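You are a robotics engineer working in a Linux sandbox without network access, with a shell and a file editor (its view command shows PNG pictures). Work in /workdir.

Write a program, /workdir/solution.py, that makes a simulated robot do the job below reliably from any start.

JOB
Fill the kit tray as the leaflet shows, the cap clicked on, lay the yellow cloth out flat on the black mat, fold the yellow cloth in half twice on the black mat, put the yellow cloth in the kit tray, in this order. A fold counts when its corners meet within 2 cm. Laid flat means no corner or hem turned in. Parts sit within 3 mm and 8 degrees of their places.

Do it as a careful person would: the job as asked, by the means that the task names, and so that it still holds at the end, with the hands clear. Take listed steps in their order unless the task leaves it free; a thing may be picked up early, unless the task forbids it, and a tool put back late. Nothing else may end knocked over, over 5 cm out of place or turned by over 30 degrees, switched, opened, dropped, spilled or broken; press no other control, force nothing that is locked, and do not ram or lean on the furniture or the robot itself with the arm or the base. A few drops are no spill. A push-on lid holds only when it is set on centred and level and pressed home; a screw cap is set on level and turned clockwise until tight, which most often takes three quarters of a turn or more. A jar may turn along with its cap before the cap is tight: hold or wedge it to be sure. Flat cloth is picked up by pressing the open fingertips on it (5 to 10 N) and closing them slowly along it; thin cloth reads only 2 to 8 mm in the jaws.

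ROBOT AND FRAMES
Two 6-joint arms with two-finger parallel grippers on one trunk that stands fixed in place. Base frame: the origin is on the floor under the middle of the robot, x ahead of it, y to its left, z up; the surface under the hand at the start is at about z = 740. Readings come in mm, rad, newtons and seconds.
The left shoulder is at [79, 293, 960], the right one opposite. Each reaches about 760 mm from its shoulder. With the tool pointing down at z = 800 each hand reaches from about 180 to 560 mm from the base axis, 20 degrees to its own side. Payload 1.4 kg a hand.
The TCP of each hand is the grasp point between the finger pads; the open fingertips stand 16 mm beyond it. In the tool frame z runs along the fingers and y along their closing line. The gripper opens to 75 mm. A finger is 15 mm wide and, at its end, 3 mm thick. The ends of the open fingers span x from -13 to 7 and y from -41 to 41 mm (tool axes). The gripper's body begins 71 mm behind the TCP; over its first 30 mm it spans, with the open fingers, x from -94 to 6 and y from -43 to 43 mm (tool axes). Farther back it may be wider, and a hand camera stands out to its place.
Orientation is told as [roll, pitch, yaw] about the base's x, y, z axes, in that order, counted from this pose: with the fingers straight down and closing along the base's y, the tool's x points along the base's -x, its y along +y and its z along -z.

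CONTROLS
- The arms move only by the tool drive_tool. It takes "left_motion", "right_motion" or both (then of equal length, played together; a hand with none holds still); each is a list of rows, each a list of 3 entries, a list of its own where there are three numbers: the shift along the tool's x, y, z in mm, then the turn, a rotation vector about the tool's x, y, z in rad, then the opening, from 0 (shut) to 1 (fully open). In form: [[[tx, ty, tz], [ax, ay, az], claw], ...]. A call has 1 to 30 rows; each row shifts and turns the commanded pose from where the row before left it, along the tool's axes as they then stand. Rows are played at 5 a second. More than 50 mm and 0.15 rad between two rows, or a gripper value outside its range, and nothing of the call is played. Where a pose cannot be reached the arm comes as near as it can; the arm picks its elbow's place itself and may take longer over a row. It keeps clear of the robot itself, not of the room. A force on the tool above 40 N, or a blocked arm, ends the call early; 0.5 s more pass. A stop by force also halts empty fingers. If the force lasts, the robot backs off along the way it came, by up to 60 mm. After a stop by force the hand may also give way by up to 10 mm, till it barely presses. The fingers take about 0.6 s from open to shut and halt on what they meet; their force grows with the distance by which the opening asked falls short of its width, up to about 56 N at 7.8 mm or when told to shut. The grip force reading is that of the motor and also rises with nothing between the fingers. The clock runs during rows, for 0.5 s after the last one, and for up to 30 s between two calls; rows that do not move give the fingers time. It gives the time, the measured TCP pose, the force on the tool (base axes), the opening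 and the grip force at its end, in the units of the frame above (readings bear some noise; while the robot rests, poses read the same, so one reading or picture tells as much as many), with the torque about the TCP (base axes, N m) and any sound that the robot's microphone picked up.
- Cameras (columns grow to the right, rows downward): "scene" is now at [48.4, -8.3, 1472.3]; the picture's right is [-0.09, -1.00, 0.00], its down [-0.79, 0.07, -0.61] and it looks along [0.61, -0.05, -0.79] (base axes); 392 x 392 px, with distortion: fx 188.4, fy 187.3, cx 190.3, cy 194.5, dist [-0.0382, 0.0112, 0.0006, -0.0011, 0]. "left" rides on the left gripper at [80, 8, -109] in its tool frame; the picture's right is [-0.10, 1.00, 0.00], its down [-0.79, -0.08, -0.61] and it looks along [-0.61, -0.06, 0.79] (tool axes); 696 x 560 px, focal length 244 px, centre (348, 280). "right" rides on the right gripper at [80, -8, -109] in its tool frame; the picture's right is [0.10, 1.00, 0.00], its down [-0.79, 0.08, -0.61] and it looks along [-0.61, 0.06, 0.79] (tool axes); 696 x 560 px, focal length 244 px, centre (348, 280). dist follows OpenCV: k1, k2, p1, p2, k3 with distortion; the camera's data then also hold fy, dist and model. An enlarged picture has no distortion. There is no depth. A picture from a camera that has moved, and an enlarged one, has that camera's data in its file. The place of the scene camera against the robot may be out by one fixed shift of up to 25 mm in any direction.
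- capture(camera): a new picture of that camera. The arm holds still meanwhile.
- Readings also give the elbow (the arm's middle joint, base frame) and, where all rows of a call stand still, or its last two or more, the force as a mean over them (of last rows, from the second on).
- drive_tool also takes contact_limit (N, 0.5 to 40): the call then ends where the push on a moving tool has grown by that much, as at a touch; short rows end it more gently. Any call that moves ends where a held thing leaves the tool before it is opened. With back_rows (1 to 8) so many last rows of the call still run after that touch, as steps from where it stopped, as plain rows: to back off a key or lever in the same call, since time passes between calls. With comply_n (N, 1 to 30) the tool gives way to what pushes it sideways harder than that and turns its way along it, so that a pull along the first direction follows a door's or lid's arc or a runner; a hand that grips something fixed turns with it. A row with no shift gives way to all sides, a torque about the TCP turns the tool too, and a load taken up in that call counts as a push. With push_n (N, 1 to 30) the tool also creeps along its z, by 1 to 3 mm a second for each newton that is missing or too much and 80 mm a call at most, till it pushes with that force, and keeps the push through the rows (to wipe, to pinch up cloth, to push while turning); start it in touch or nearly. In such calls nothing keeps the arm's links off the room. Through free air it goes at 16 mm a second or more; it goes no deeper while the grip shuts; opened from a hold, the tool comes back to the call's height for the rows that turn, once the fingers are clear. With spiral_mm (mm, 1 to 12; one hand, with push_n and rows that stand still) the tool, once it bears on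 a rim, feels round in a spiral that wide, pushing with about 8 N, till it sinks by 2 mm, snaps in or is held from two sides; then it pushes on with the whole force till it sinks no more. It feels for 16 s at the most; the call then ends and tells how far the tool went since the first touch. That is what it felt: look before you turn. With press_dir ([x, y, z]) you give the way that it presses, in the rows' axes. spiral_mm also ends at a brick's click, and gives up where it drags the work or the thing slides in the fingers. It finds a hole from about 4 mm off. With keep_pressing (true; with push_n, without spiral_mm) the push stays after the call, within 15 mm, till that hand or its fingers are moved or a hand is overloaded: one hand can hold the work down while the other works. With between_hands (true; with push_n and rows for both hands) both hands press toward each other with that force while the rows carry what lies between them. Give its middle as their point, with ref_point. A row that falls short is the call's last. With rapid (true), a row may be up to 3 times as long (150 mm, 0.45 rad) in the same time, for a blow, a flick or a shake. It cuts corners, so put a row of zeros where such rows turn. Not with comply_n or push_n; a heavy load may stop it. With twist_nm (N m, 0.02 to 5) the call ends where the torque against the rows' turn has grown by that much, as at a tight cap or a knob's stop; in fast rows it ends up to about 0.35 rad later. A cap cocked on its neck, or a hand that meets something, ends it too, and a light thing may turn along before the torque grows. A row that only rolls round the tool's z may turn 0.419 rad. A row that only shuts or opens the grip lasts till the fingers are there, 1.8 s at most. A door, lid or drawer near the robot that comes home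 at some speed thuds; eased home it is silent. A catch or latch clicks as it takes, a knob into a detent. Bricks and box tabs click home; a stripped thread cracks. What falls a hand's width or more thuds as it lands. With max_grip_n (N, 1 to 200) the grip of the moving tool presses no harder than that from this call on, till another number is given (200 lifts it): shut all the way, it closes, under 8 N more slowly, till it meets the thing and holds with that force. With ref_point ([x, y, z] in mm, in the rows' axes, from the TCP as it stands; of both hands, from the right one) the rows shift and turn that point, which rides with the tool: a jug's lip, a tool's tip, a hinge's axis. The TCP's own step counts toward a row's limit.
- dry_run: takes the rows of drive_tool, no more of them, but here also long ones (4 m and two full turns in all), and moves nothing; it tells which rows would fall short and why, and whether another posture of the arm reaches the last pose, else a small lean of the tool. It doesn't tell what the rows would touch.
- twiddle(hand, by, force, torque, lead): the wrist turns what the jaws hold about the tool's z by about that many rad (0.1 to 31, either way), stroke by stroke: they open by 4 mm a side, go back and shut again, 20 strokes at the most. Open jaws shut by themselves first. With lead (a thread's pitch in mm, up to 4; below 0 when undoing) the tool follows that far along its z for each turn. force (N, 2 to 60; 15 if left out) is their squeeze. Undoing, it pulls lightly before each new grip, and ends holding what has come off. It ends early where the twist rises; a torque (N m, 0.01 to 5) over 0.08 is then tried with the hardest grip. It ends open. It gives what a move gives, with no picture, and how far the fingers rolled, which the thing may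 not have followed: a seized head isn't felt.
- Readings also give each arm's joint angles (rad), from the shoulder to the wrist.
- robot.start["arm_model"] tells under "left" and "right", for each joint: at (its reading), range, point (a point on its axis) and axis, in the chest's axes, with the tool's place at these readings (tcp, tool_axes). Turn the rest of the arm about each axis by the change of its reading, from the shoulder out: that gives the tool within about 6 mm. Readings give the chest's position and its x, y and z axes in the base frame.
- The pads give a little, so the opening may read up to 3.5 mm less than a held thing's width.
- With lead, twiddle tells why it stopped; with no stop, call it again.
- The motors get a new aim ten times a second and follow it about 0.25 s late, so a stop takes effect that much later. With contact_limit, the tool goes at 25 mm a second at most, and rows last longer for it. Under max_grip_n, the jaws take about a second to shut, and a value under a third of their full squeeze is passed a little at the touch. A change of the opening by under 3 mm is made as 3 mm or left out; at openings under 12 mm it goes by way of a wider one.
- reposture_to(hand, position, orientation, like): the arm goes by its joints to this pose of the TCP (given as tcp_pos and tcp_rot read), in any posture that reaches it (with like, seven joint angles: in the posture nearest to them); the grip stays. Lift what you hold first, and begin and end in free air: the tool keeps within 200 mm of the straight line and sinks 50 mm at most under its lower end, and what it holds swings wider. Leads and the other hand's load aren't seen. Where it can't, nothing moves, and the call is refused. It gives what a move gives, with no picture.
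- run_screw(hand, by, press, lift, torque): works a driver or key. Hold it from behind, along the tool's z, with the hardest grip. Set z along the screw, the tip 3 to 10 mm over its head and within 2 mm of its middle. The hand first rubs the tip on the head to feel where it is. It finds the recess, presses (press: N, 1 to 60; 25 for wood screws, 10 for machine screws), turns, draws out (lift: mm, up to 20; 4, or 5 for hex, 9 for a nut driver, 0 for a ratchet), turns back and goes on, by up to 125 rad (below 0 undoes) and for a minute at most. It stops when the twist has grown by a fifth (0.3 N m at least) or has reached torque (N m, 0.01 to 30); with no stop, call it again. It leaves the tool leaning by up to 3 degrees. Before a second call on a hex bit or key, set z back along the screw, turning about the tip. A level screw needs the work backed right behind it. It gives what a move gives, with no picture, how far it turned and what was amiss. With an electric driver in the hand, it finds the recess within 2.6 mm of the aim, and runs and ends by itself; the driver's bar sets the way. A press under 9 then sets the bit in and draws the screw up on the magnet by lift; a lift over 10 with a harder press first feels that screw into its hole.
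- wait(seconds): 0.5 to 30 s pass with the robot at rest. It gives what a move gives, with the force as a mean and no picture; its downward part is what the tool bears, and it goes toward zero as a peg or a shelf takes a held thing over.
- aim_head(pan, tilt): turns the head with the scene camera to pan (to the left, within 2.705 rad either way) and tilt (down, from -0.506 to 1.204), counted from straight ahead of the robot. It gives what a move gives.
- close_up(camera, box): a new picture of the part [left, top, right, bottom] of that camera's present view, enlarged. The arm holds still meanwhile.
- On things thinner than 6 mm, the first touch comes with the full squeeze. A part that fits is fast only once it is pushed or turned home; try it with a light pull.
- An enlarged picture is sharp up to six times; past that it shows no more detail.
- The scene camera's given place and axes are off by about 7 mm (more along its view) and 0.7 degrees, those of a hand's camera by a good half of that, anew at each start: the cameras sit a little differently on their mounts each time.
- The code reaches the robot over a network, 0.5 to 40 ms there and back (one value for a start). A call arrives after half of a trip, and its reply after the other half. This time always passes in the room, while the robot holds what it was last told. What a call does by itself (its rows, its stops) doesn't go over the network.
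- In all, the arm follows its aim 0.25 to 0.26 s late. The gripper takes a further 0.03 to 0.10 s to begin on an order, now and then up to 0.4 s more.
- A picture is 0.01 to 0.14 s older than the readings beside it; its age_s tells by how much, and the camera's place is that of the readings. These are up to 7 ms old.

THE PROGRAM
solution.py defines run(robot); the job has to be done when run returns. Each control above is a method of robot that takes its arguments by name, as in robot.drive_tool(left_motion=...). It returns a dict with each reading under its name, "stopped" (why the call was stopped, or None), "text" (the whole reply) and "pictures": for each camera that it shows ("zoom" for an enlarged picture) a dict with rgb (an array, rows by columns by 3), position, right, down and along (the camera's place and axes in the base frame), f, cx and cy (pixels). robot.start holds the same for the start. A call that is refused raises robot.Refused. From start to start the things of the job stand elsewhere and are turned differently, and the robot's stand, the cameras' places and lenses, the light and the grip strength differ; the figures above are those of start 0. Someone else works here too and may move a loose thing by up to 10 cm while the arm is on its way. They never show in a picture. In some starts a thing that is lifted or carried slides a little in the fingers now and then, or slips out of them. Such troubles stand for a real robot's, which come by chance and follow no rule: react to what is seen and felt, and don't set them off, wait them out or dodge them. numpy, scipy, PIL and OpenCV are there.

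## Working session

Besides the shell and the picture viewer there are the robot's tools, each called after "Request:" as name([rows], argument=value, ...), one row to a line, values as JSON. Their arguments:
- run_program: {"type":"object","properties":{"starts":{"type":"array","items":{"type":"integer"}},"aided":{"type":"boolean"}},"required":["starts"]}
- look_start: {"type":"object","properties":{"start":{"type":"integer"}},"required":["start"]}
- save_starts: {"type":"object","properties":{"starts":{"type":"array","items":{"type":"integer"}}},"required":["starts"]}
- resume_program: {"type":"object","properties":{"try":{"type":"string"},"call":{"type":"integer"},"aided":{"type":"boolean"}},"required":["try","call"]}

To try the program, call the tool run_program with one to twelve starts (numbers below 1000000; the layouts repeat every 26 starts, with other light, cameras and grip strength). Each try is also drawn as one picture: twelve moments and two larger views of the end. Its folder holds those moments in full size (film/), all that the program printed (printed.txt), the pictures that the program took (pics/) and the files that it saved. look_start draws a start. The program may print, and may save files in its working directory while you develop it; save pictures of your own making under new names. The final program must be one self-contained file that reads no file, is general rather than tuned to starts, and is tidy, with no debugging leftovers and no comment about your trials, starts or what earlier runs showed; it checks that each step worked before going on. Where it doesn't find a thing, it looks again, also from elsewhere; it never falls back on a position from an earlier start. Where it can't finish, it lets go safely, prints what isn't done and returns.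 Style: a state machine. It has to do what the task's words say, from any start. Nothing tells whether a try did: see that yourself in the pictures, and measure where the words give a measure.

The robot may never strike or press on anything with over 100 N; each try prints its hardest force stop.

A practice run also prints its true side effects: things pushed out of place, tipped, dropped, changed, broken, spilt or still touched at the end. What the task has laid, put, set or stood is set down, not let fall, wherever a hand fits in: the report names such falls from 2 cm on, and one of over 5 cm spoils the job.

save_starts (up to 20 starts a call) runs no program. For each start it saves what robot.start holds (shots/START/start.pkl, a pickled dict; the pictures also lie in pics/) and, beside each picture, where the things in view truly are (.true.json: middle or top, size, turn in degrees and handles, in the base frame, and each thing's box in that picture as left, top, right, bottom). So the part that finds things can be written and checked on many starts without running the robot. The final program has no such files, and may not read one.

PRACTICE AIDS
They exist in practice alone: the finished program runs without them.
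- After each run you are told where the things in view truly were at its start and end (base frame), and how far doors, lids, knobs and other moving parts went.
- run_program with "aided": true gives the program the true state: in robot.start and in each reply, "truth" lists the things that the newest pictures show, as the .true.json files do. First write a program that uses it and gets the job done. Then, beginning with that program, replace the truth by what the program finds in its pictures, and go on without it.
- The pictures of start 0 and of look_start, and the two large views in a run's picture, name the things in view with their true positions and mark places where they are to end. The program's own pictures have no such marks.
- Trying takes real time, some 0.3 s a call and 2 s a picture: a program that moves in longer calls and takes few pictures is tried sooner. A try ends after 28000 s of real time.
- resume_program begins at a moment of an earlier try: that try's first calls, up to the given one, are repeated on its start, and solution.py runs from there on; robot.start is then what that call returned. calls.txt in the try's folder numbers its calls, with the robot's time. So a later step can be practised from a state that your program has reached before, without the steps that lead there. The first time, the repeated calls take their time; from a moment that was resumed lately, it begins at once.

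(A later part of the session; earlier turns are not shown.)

```bash
cd /workdir; cat src/80_job.py
```

```text
# ---------------------------------------------------------------- the job, as a state machine

class Job:
    """Each state is a method that does one step, checks it, and names the next state."""

    PATIENCE = 30           # how many steps may go wrong before the job is given up

    def __init__(self, robot):
        self.rig = Rig(robot)
        self.bench = self.parts = self.cloth = self.home = None
        self.sheet = self.fold = self.facing = None
        self.troubles = 0
        self.begin("flatten")

    def run(self, state="calibrate"):
        while state != "done":
            log('STATE', state, self.rig.reply["clock"], round(time.process_time()))
            try:
                state = getattr(self, state)()
            except (Trouble, self.rig.robot.Refused) as trouble:
                log('TROUBLE', trouble)
                self.troubles += 1
                self.rig.variety += 0.3
                with contextlib.suppress(Trouble, self.rig.robot.Refused):
                    self.let_go()
                if self.troubles > self.PATIENCE or self.bench is None:
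                    return print(f"Stopped in the step '{state}': {trouble}.")
                state = "survey"

    def let_go(self):
        """Set down what the hands hold, and take them out of the way."""
        rig = self.rig
        if self.cloth is not None:
            self.cloth.let_go()
        for arm in rig.arms:
            arm.relax()
            if len(arm.load) and not (arm.gap > 12 and self.parts.put_aside(arm)):
                self.parts.release(arm)
        rig.park(*rig.arms)

    def calibrate(self):
        rig = self.rig
        rig.park(*rig.arms)
        rig.locate_mat()
        for arm in rig.arms:
            rig.locate_fingers(arm)
            rig.calibrate(arm)
            rig.park(arm)
        self.bench = Bench(rig)
        self.parts, self.cloth = PartHands(rig, self.bench), FoldHands(rig)
        return "survey"

    def survey(self):
        """Look where the tray and the loose parts are now."""
        bench = self.bench
        self.rig.park(*self.rig.arms)
        if not bench.look_at_tray() or not bench.look_at_cloth():
            raise Trouble("the tray or the cloth is not in view")
        missing = bench.look_for([part for part in PARTS if not bench.seated(part)])
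        if missing:
            raise Trouble(f"the {missing[0].name} is not in view")
        loose = [part for part in PARTS if not bench.seated(part)]
        if not loose:
            if self.home and norm(bench.tray.xy - self.home.xy) < 20:
                self.home = None
            return "place_tray" if norm(bench.tray.xy - self.tray_place().xy) >= 20 else self.stage
        return "fetch_tray" if max(self.parts.seat_cost(part, bench.tray) for part in loose) > 0.65 else "fill"

    def slide_tray(self, drag):
        """Move one part out of the tray's way or, if there is none, slide the tray; True in that case."""
        bench, parts = self.bench, self.parts
        if drag.cost == np.inf:
            raise Trouble("no hand can slide the tray")
        for part in PARTS:
            if not bench.seated(part) and drag.sweeps(part, bench.poses[part][0][:2]):
                spots = parts.free_spots(part)
                spots = spots[~drag.sweeps(part, spots) & (np.abs(drag.target.local(spots)) > Tray.HALF + 60).any(-1)]
                self.move_part(*parts.plan_relay(part, spots, drag.target.seat(part))[1:], parts.set_down)
                return False
        if not drag.run():
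            raise Trouble("the tray did not follow the hand")
        bench.move_tray(drag.target)
        return True

    def move_part(self, source, target, finish):
        if source is None:
            raise Trouble("no hand can take a part where it has to go")
        log(source.part.name, finish.__name__, source.arm.name, 'tilt', round(np.arccos(-source.axes[2, 2]), 2), target.pose[0].round()); G['arm'] = source.arm
        if not self.parts.pick(source):
            raise Trouble(f"the {source.part.name} was not picked up")
        if not finish(target):
            raise Trouble(f"the {source.part.name} did not get to its place")
        self.rig.variety = 0.0

    def fetch_tray(self):
        """Slide the tray along the bench until the hands reach its holes with ease."""
        rig, tray = self.rig, self.bench.tray
        self.home = self.home or tray
        options = []
        obstacles, rig.obstacles = rig.obstacles, {}
        for offset in np.stack(grid([0, -25], np.arange(-240, 241, 40)), -1):
            target = Tray(tray.xy + offset @ rig.mat.axes, tray.yaw)
            if rig.mat.local(target.hull())[:, 1].max() < 460:
                cost = max(self.parts.seat_cost(part, target) for part in PARTS)
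                options.append((cost + norm(offset) / 1000 + 0.1 * (offset[0] != 0), target))
        rig.obstacles = obstacles
        target = min(options, key=lambda option: option[0])[1]
        log('fetch', rig.mat.local(target.xy) - rig.mat.local(tray.xy))
        if norm(target.xy - tray.xy) < 1:
            return "fill"
        self.slide_tray(Drag(rig, tray, target))
        return "survey"

    def fill(self):
        """Put the next part in its place, or nearer to it."""
        bench, parts = self.bench, self.parts
        part, *others = [part for part in PARTS if not bench.seated(part)]
        cost, *holds = parts.plan(part, bench.poses[part], bench.seat(part), 40)
        if cost > 0.85:
            relay_cost, *relay = parts.plan_relay(part, parts.free_spots(part), bench.seat(part))
            log('relay', cost, relay_cost)
            if min(cost, relay_cost) == np.inf and others:
                # Another part stands in the hand's way: the nearest goes first.
                place = bench.poses[part][0]
                other = min(others, key=lambda other: norm(bench.poses[other][0] - place))
                spots = parts.free_spots(other)
                relay_cost, *relay = parts.plan_relay(other, spots[norm(spots - place[:2]) > 280], bench.tray.seat(other))
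            if relay_cost < cost - 0.1:
                self.move_part(*relay, parts.set_down)
                return "survey"
        self.move_part(*holds, parts.insert)
        return "survey"

    def tray_place(self):
        """Where the filled tray is to stand: where it was found, but off the mat until the cloth is in it."""
        mat, home = self.rig.mat, self.home or self.bench.tray
        overlap = MAT_HALF[1] + 25 - mat.local(home.hull())[:, 1].min()
        return home if self.stage == "inspect" or overlap < 35 else Tray(home.xy + mat.axes[1] * overlap, home.yaw)

    def place_tray(self):
        self.home = self.home or self.bench.tray
        self.slide_tray(Drag(self.rig, self.bench.tray, self.tray_place()))
        return "survey"

    def look_at_cloth(self, height, yaw):
        self.rig.park(*self.rig.arms)
        if not self.bench.look_at_cloth(height, closely=True):
            raise Trouble("the cloth is not in view")
        self.sheet = Sheet(self.bench.cloth, yaw)
        SHOW(self.sheet, name=self.stage)
        return self.sheet

    def begin(self, stage):
        """Go on to a stage of the cloth's handling, which is taken up again after a trouble."""
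        self.stage, self.strokes = stage, 0
        return stage

    def on_mat(self, sheet):
        return (np.abs(self.rig.mat.local(sheet.corners)) < MAT_HALF - 3).all()

    def flatten(self):
        """Choose by the cloth's outline what it needs next to lie flat on the mat."""
        hands, sheet = self.cloth, self.look_at_cloth(3, self.rig.mat.yaw)
        hands.lanes = hands.lanes or hands.find_lanes()
        if (np.abs(self.bench.tray.bed.local(sheet.outline.mean(0))) < 95).all():
            return "take_out"
        if sheet.flat and self.on_mat(sheet):
            return "halve"
        return "smooth" if sheet.open and self.strokes < 4 else "lay_out"

    def smooth(self):
        """Roll out a tucked corner, or press the corners down and square the cloth up."""
        hands, sheet = self.cloth, self.sheet
        self.strokes += 1
        plan = sheet.nicks.max() > 14 and hands.plan_roll(sheet, sheet.nicks.argmax())
        log('   roll', bool(plan))
        if not plan and (sheet.nicks.max() < 9 or self.strokes == 1):
            plan = hands.plan_smoothing(sheet, hands.lanes[0][0])
        log('   stroke', plan and (round(plan[0], 2), [(self.rig.mat.local(t[0]).round(), (t[-1] - t[0]).round()) for t in plan[1].values()]))
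        if not plan:
            return "lay_out"
        hands.hints = []
        hands.shove(*plan[1:])
        return "flatten"

    def lay_out(self):
        """Lift the cloth by two of its corners, or by one, and lay it out again."""
        hands, outline = self.cloth, self.sheet.outline
        self.strokes = 0
        corners = hands.corners_of(outline)
        plan = hands.best_grab(outline, corners)
        log('   grab', plan and (round(plan[0].worth, 2), round(plan[0].hem, 2), round(plan[0].chord), self.rig.mat.local(plan[0].left.xy).round(), self.rig.mat.local(plan[0].right.xy).round()))
        if plan is not None and plan[0].worth > 0.03:
            if not hands.lay_by_pair(*plan):
                raise Trouble("the cloth was not held by both corners")
            return "flatten"
        beliefs = self.rig.varied([corner.belief for corner in corners])
        for corner in [corners[i] for i in np.argsort(-beliefs)]:
            plan = hands.plan_trail(corner)
            if plan is not None:
                if not hands.trail(corner, *plan):
                    raise Trouble("the cloth was not held by its corner")
                return "flatten"
        raise Trouble("no hand can reach the cloth")

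    def take_out(self):
        """Bring cloth that lies badly in the tray back on to the mat."""
        bed = self.bench.tray.bed
        del self.rig.obstacles["bed"]
        if not self.cloth.fetch(bed.world(np.clip(bed.local(self.sheet.outline.mean(0)), -50, 50))):
            raise Trouble("the cloth did not come out of the tray")
        return "survey"

    def halve(self):
        """Make the first fold."""
        plan = self.cloth.plan_halving(self.sheet.corners, self.bench.tray.bed)
        if plan is None:
            return "smooth" if self.strokes < 4 else "lay_out"
        self.fold = plan[-1]
        log('   halve', self.rig.mat.local(self.fold.hem.loose).round(), self.fold.hem.along.round(2), self.fold.arm.name, 'turn', round(plan[2], 2))
        if not self.cloth.halve(*plan):
            raise Trouble("the cloth was not held on its middle line")
        return "quarter"

    def quarter(self):
        """Make the second fold."""
        hem = self.fold.hem
        if not self.cloth.quarter(self.fold):
            raise Trouble("the second fold did not take both layers")
        self.facing = heading(hem.along)
        return self.begin("pack")

    def pack(self):
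        """Check the folds, and put the cloth in the tray or shove it to where it can be gripped for that."""
        hands, bed, sheet = self.cloth, self.bench.tray.bed, self.look_at_cloth(5, self.facing)
        if not sheet.quartered or not self.on_mat(sheet) or self.strokes > 7:
            return self.begin("flatten")
        self.strokes, self.facing = self.strokes + 1, sheet.frame.yaw
        ends = self.fold.hem.pad()[1]
        plan = hands.plan_packing(sheet.frame, sheet.corners, ends, bed)
        if plan is None or plan.cost > 0.5 + 0.3 * self.strokes:
            found = hands.plan_shove(sheet.frame, ends, bed)
            log('   shove', plan and round(plan.cost, 2), found and (round(found[0], 2), self.rig.mat.local(found[1].xy), round(wrap(found[1].yaw - sheet.frame.yaw), 2), [a.name for a in found[2][0]]))
            if found is not None:
                self.facing = found[1].yaw
                hands.shove(*found[2])
                return "pack"
        if plan is None:
            raise Trouble("no hand can grip the folded cloth")
        if hands.deliver(plan):
            self.begin("inspect")
        return "survey"

    def inspect(self):
        """Check that the cloth lies folded in the tray."""
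        bed = self.bench.tray.bed
        sheet = self.look_at_cloth(9, bed.yaw)
        log('   bed', bed.local(sheet.corners).round().tolist())
        return "done"
```

```bash
cd /workdir; for s in 59 51 34; do echo == $s; grep -v "^STATE survey" runs/170_start$s/log.txt | uniq -c | cut -c1-170 | tail -n 42 | awk '!seen[$0]++' | sed 's/^ *1 //' | head -40; done
```

```text
== 59
   gap 24.8 miss [-0.6  1.4 -2. ]
   in hand [-1.  -0.4  0.2] [ 0.1 -2.4 -0. ] [np.float64(1.0), np.float64(1.0)]
   hole [0.2 3.8] -0.1 0.98
   hole [0.3 3.7] -0.2 1.0
   lined up 10 [-0.6  0. ] height 5.7
   dipped 16.0 [-0.8 -0.4 -1.8] [-3.2  0.4  8.8]
   hole [-0.1  3.6] -1.4 1.0
   in hand [ 0.  0. -1.] [ 0. -1. -0.] [np.float64(1.0), np.float64(1.0)]
   by touch [-1.3 -1.1  0. ] moved [-0.2 -0.1  0.2]
   hole [0.3 3.1] 0.5 1.0
   hole [0.1 3.9] -0.8 0.98
   lined up 5 [0.3 0.3] height 8.2
   dipped 9.0 [-1.   1.  -7.1] [-2.8  0.   0.9]
   in 1.5 [-0.9 -0.4  5.1] 0
STATE flatten 392.7 21
PARTS DONE at call 342
   peek 65 [231.12  74.34] True
  truth [[-34, 387, 1], [-42, 309, 1], [9, 201, 12], [-169, 289, 1]] top 62.0 open 0.33 pairs [78, 120, 129, 167, 191, 199]
#1 call 349 area 20455 sides [236. 134.  17. 248.] diag [260. 140.] nicks [35.9  3.5 16.5  6.5] bulge 63.7
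STATE lay_out 404.8 27
   grab (np.float64(0.09), np.float64(0.38), 195, array([ 10., 359.]), array([-171.,  288.]))
   gaps 2.6 2.1 width 96 span 154 turn 1.19 lane [0. 0.] 0.0 (-1, 330) [42.0, 42.0]
   hang 2.6 2.0 [array([  0.,   2., -11.]), array([-4.,  0.,  0.])]
   hang [[171, -35, 134], [244, -141, 119], [289, -104, 248], [196, -88, 216]] top 339.0 open 0.17 pairs [100, 101, 121, 130, 142, 178]
STATE flatten 463.4 29
   peek 90 [ 231.21 -334.04] True
  truth [[-60, -49, 1], [64, -123, 1], [-14, -55, 7], [-145, -169, 1]] top 36.0 open 0.44 pairs [47, 104, 144, 147, 174, 214]
#2 call 386 area 27412 sides [252. 166.  55. 257.] diag [279. 203.] nicks [53.2 20.1  1.1  7.6] bulge 15.3
STATE lay_out 481.5 29
   grab (np.float64(0.09), np.float64(0.34), 205, array([-62.,   3.]), array([-156., -179.]))
   gaps 4.7 2.1 width 118 span 154 turn 0.51 lane [0. 0.] 0.0 (-1, 330) [42.0, 42.0]
   hang 4.6 2.1 [array([1., 0., 0.]), array([-1., -0., -1.])]
   hang [[239, 66, 300], [210, 104, 181], [271, -81, 105], [241, -85, 292]] top 316.0 open 0.29 pairs [128, 151, 189, 209, 221, 246]
STATE flatten 538.6 30
   peek 85 [ 231.12 -285.83] True
  truth [[-110, 114, 1], [26, 152, 21], [71, -87, 1], [-158, -123, 1]] top 28.0 open 0.8 pairs [143, 232, 242, 244, 270, 331]
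#3 call 423 area 50789 sides [184. 239. 230. 239.] diag [328. 302.] nicks [1.6 1.5 1.4 0.6] bulge 9.2
STATE lay_out 550.8 31
   grab (np.float64(0.3), np.float64(0.66), 243, array([-151.,  121.]), array([-158., -121.]))
TROUBLE the cloth was not held by both corners
== 51
STATE place_tray 447.3 15
   tray seen [  3.2 -11. ] 0.54
TROUBLE the tray did not follow the hand
STATE place_tray 460.3 16
   tray seen [ 3.5 -8.1] 0.55
STATE place_tray 473.5 16
   tray seen [ 1.9 -9.8] 0.57
STATE place_tray 486.5 16
   tray seen [ 2.8 -8. ] 0.57
STATE place_tray 499.7 16
   tray seen [  1.2 -10.3] 0.55
STATE place_tray 512.9 17
   tray seen [  2.6 -10.1] 0.56
STATE place_tray 526.1 17
   tray seen [  2.3 -10.4] 0.54
STATE place_tray 539.3 17
   tray seen [  2.5 -10.7] 0.52
STATE place_tray 552.5 17
   tray seen [ 3.3 -8.4] 0.59
STATE place_tray 565.7 17
   tray seen [ 1.6 -9.4] 0.57
STATE place_tray 579.0 18
   tray seen [  2.4 -10. ] 0.55
STATE place_tray 592.2 18
   tray seen [  2.3 -11.4] 0.53
STATE place_tray 605.5 18
   tray seen [  2.8 -10.4] 0.57
STATE place_tray 618.8 18
   tray seen [  2.6 -10.1] 0.55
== 34
STATE calibrate 0.0 0
     31 TROUBLE the cap is not in view
```

```bash
cd /workdir; cat src/58_bench.py src/55_cloth_sight.py
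```

```text
# ---------------------------------------------------------------- what stands where

class Bench:
    """Keeps track of the tray, the parts and the cloth, and tells the rig what to keep clear of."""

    TILES = [(60, -110), (60, 110), (240, -110), (240, 110), (-90, -110), (-90, 110), (240, 340), (-20, 340), (60, -300)]

    def __init__(self, rig):
        self.rig, self.tray, self.cloth = rig, None, None
        self.poses = {}
        self.publish()

    def publish(self):
        mat = self.rig.mat
        boxes = {"back of the bench": (Frame(mat.world([650, 100]), mat.yaw), np.array([300, 600]), 300),
                 "side of the bench": (Frame(mat.world([100, -565]), mat.yaw), np.array([270, 300]), 45)}
        boxes.update({part.name: part.obstacle(*pose) for part, pose in self.poses.items()})
        if self.tray is not None:
            boxes.update(self.tray.obstacles())
        self.rig.obstacles = boxes

    def put(self, part, pose):
        self.poses.pop(part, None)
        if pose is not None:
            self.poses[part] = pose
        self.publish()

    def on_bench(self, xy):
        return (np.abs(self.rig.mat.local(xy) - [130, 60]) < [305, 460]).all(-1)

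    def seat(self, part):
        """Where the part belongs."""
        if part is CAP:
            foot, axis = self.poses[SPRAY]
            return foot + axis * CAP_SEAT, axis
        return self.tray.seat(part)

    def seated(self, part):
        known = part in self.poses and (part is not CAP or self.seated(SPRAY))
        return known and norm(self.poses[part][0] - self.seat(part)[0]) < 3

    def wide_view(self):
        return self.rig.scene_view(at(self.rig.mat.world([130, 110] + box_corners([290, 400]))))

    def look_at_tray(self):
        """True if the scene camera shows the tray; what sits in it goes along with it."""
        before = self.tray
        inside = [part for part in self.poses if self.seated(part)] if before else []
        for rough in (before, None):
            rough = rough or find_tray(self.wide_view(), self.rig.mat)
            if rough is not None:
                view = self.rig.scene_view(rough.foam_corners())
                for part in inside:
                    view.hide(part.hull(at(rough.world(before.local(self.poses[part][0])), self.poses[part][0][2] - TABLE_Z), UP))
                tray, _, share = rough.fitted(view)
                if share > 0.5:
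                    self.move_tray(tray)
                    return True
        return False

    def move_tray(self, tray):
        inside = [part for part in PARTS if self.tray and self.seated(part)]
        self.tray = tray
        for part in inside:
            self.poses[part] = self.seat(part)
        self.publish()

    def spot(self, part, view, near=None, within=130.0):
        """The pose of a loose part in a picture, or None."""
        if part is CAP:
            for other, pose in self.poses.items():
                if other is not CAP:
                    view.hide(other.hull(*pose))

        def allowed(xy):
            outside = (np.abs(self.tray.local(xy)) > Tray.HALF + 5).any(-1)
            return self.on_bench(xy) & outside & (near is None or norm(xy - near[:2]) < within)

        return part.find(view, allowed)

    def tile(self, xy, half=130):
        return self.rig.scene_view(np.vstack([at(xy[:2] + box_corners([half, half]), height) for height in (0, 60)]))

    def look_for(self, parts):
        """Find these loose parts with the scene camera; gives those that it does not show."""
        tiles, views = [self.rig.mat.world(tile) for tile in self.TILES], {}
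        for part in sorted(parts, key=lambda part: part is CAP):
            last = self.poses.get(part)
            order = range(len(tiles)) if last is None else np.argsort(norm(tiles - last[0][:2]))
            self.put(part, None)
            for i in order:
                if i not in views:
                    views[i] = self.tile(tiles[i])
                rough = self.spot(part, views[i])
                pose = rough and self.spot(part, self.tile(rough[0], 70), rough[0], 40)
                if pose:
                    self.put(part, pose)
                    break
        return [part for part in parts if part not in self.poses]

    def look_at_cloth(self, height=3.0, closely=False):
        """True if the cameras show the cloth; closely, a hand's camera fills in what the scene camera does not show."""
        rig = self.rig
        rough = cloth_outline([self.wide_view()], height, rig.mat.world([0, 130]), 420, 3)[0]
        if rough is None or not closely:
            self.cloth = rough
            return rough is not None
        views = [rig.scene_view(np.vstack([at(rough + offset, height) for offset in box_corners([14, 14])]))]; G['view'] = views[0]
        while True:
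            self.cloth, cut = cloth_outline(views, height, (rough.min(0) + rough.max(0)) / 2, np.ptp(rough, axis=0).max() / 2 + 70, 0.7)
            if self.cloth is None or len(cut) == 0 or len(views) > 2:
                return self.cloth is not None
            view = rig.peek(at(cut[np.argsort(cut[:, 0])[len(cut) // 2]] + box_corners([55, 55]))); log('   peek', len(cut), cut.mean(0), view is not None)
            if view is None:
                return True
            views.append(view); G['peek'] = view

# ---------------------------------------------------------------- seeing cloth

SIDE = 250.0                                # of the square cloth
OUTLINE_BLUR = 1.5                          # outlines in pictures lie this far outside the cloth


def yellowness(rgb):
    return (np.minimum(rgb[..., 0], 1.5 * rgb[..., 1]) - rgb[..., 2] - np.maximum(rgb[..., 1] - rgb[..., 0], 0)) / (rgb.mean(-1) + 30)


def resample(contour, step=1.0):
    """Evenly spaced points along a closed contour."""
    closed = np.vstack([contour, contour[:1]])
    way = np.r_[0, np.cumsum(norm(np.diff(closed, axis=0)))]
    marks = np.arange(0, way[-1] - step / 2, step)
    return np.stack([np.interp(marks, way, values) for values in closed.T], -1)


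def area(contour):
    return cross2(contour, np.roll(contour, -1, 0)).sum() / 2


def cloth_outline(views, height, middle, half, cell):
    """The counter-clockwise outline of the largest yellow thing round middle, taken to lie at this height, or None;
    and those points of it where it goes on out of sight."""
    steps = np.arange(-half, half, cell)
    points = at(middle + np.stack(np.meshgrid(steps, steps), -1), height)
    yellow, seen = np.zeros((2,) + points.shape[:2], bool)
    for view in views:
        pixels = view.project(points)
        fresh = view.sees(pixels) & ~seen
        yellow[fresh], seen = sample(yellowness(view.rgb), pixels[fresh]) > 0.6, seen | fresh
    mask = ndimage.binary_opening(yellow).astype(np.uint8)
    contours = cv2.findContours(mask, cv2.RETR_EXTERNAL, cv2.CHAIN_APPROX_NONE)[0]
    contour = max(contours, key=cv2.contourArea, default=None)
    if contour is None or cv2.contourArea(contour) * cell ** 2 < 2500:
        return None, None
    columns, rows = contour[:, 0].T
    outline = ndimage.gaussian_filter1d(points[rows, columns, :2], 1.2, axis=0, mode="wrap")
    cut = ndimage.binary_dilation(~seen, iterations=3, border_value=1)[rows, columns]
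    return resample(outline if area(outline) > 0 else outline[::-1]), outline[cut]


class Corner:
    """A jutting point of an outline, with the lines of the two edges that meet there."""

    def __init__(self, outline, index):
        self.index, self.xy = index, outline[index]
        lines, self.waver = [], 0.0
        for sense in (1, -1):
            points = outline[(index + sense * np.arange(4, 22)) % len(outline)]
            middle = points.mean(0)
            along = np.linalg.svd(points - middle)[2][0]
            along = along * np.sign(along @ (middle - self.xy))
            self.waver = max(self.waver, np.std(cross2(along, points - middle)))
            lines.append((middle, along))
        (a, self.ahead), (b, self.behind) = lines
        self.angle = (heading(self.behind) - heading(self.ahead)) % (2 * np.pi)
        self.inward = towards(heading(self.ahead) + self.angle / 2)
        apex = a + self.ahead * cross2(b - a, self.behind) / max(cross2(self.ahead, self.behind), 0.05)
        self.blunt = norm(outline - apex).min()
        self.belief = 0.12 + 0.8 * np.exp(-((self.angle - np.pi / 2) / 0.4) ** 2 - (self.blunt / 3) ** 2 - (self.waver / 1.2) ** 2)


def find_corners(outline):
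    before, after = np.roll(outline, 9, 0) - outline, np.roll(outline, -9, 0) - outline
    bend = np.arctan2(cross2(-before, after), np.sum(-before * after, -1))
    peaks = (bend == ndimage.maximum_filter1d(bend, 21, mode="wrap")) & (bend > 0.45)
    return [Corner(outline, index) for index in np.flatnonzero(peaks)]


def pinch_spots(view, near, outward, line, opening):
    """The places round near where both open fingertips land on the cloth, as far out along outward as they go, outmost first."""
    steps = np.arange(-100, 101.0)
    cells = near + np.stack(np.meshgrid(steps, steps, indexing="ij"), -1)
    pixels = view.project(at(cells, 2))
    cloth = (sample(yellowness(view.rgb), pixels) > 0.6) & view.sees(pixels)
    depth = ndimage.distance_transform_edt(ndimage.binary_closing(cloth, iterations=2))
    firm = np.min([ndimage.shift(depth, line * share * opening, order=1) for share in (-0.5, 0, 0.5)], 0) >= 9
    spots = cells[firm & (norm(cells - near) < 65)]
    return spots[np.argsort(-spots @ outward)][:600:3]


class Sheet:
    """The outline of the cloth as it lies, and the four-sided shape that fits it.

    Seen along the heading nearest to yaw, the corners are far left, near left, near right and far right."""

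    def __init__(self, outline, yaw=0.0):
        self.outline, self.area = outline, area(outline)
        centre, _, angle = cv2.minAreaRect(outline.astype(np.float32))
        frame = Frame(centre, yaw + wrap(4 * (np.radians(angle) - yaw)) / 4)
        self.tips = (frame.local(outline) @ box_corners([1, 1]).T).argmax(0)
        lines = []
        for first, last in zip(self.tips, np.roll(self.tips, -1)):
            count = max((last - first) % len(outline), 12)
            points = outline[(first + np.arange(count // 10, count - count // 10)) % len(outline)]
            fit = cv2.fitLine(points.astype(np.float32), cv2.DIST_HUBER, 1.0, 0.01, 0.01).ravel().astype(float)
            along = fit[:2] * np.sign(fit[:2] @ (points[-1] - points[0]))
            lines.append((fit[2:] + left_of(along) * OUTLINE_BLUR, along))
        self.corners = np.array([a + u * cross2(b - a, v) / max(cross2(u, v), 0.3)
                                 for (a, u), (b, v) in zip(lines[-1:] + lines, lines)])
        self.centre = self.corners.mean(0)
        self.edges = np.roll(self.corners, -1, 0) - self.corners
        self.sides = norm(self.edges)
        self.diagonals = norm(self.corners[:2] - self.corners[2:])
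        self.frame = Frame(self.centre, heading(self.edges[2] - self.edges[0] + left_of(self.edges[1] - self.edges[3])))
        self.half = np.array([self.sides[::2].mean(), self.sides[1::2].mean()]) / 2
        self.nicks = np.array([norm(outline - corner).min() for corner in self.corners])
        misses = np.abs(np.min(cross2(unit(self.edges), outline[:, None] - self.corners), 1) + OUTLINE_BLUR)
        self.bulge = misses[(norm(outline[:, None] - self.corners) > 1.5 * self.nicks + 15).all(1)].max(initial=0)

    @property
    def open(self):
        """Whether it is the whole square, but for ripples and tucked corners."""
        return np.abs(self.sides - SIDE).max() < 22 and self.area > SIDE ** 2 * 0.96 and self.nicks.max() < 36 and self.bulge < 11

    @property
    def flat(self):
        """Whether it is the whole square, with no corner or hem turned in."""
        return (self.open and np.abs(self.sides - SIDE - 2).max() < 7 and np.ptp(self.diagonals) < 8
                and self.nicks.max() < 5 and self.bulge < 7)

    @property
    def quartered(self):
        """Whether it is folded twice, with the corners meeting."""
        return np.abs(self.half - 63).max() < 14
```

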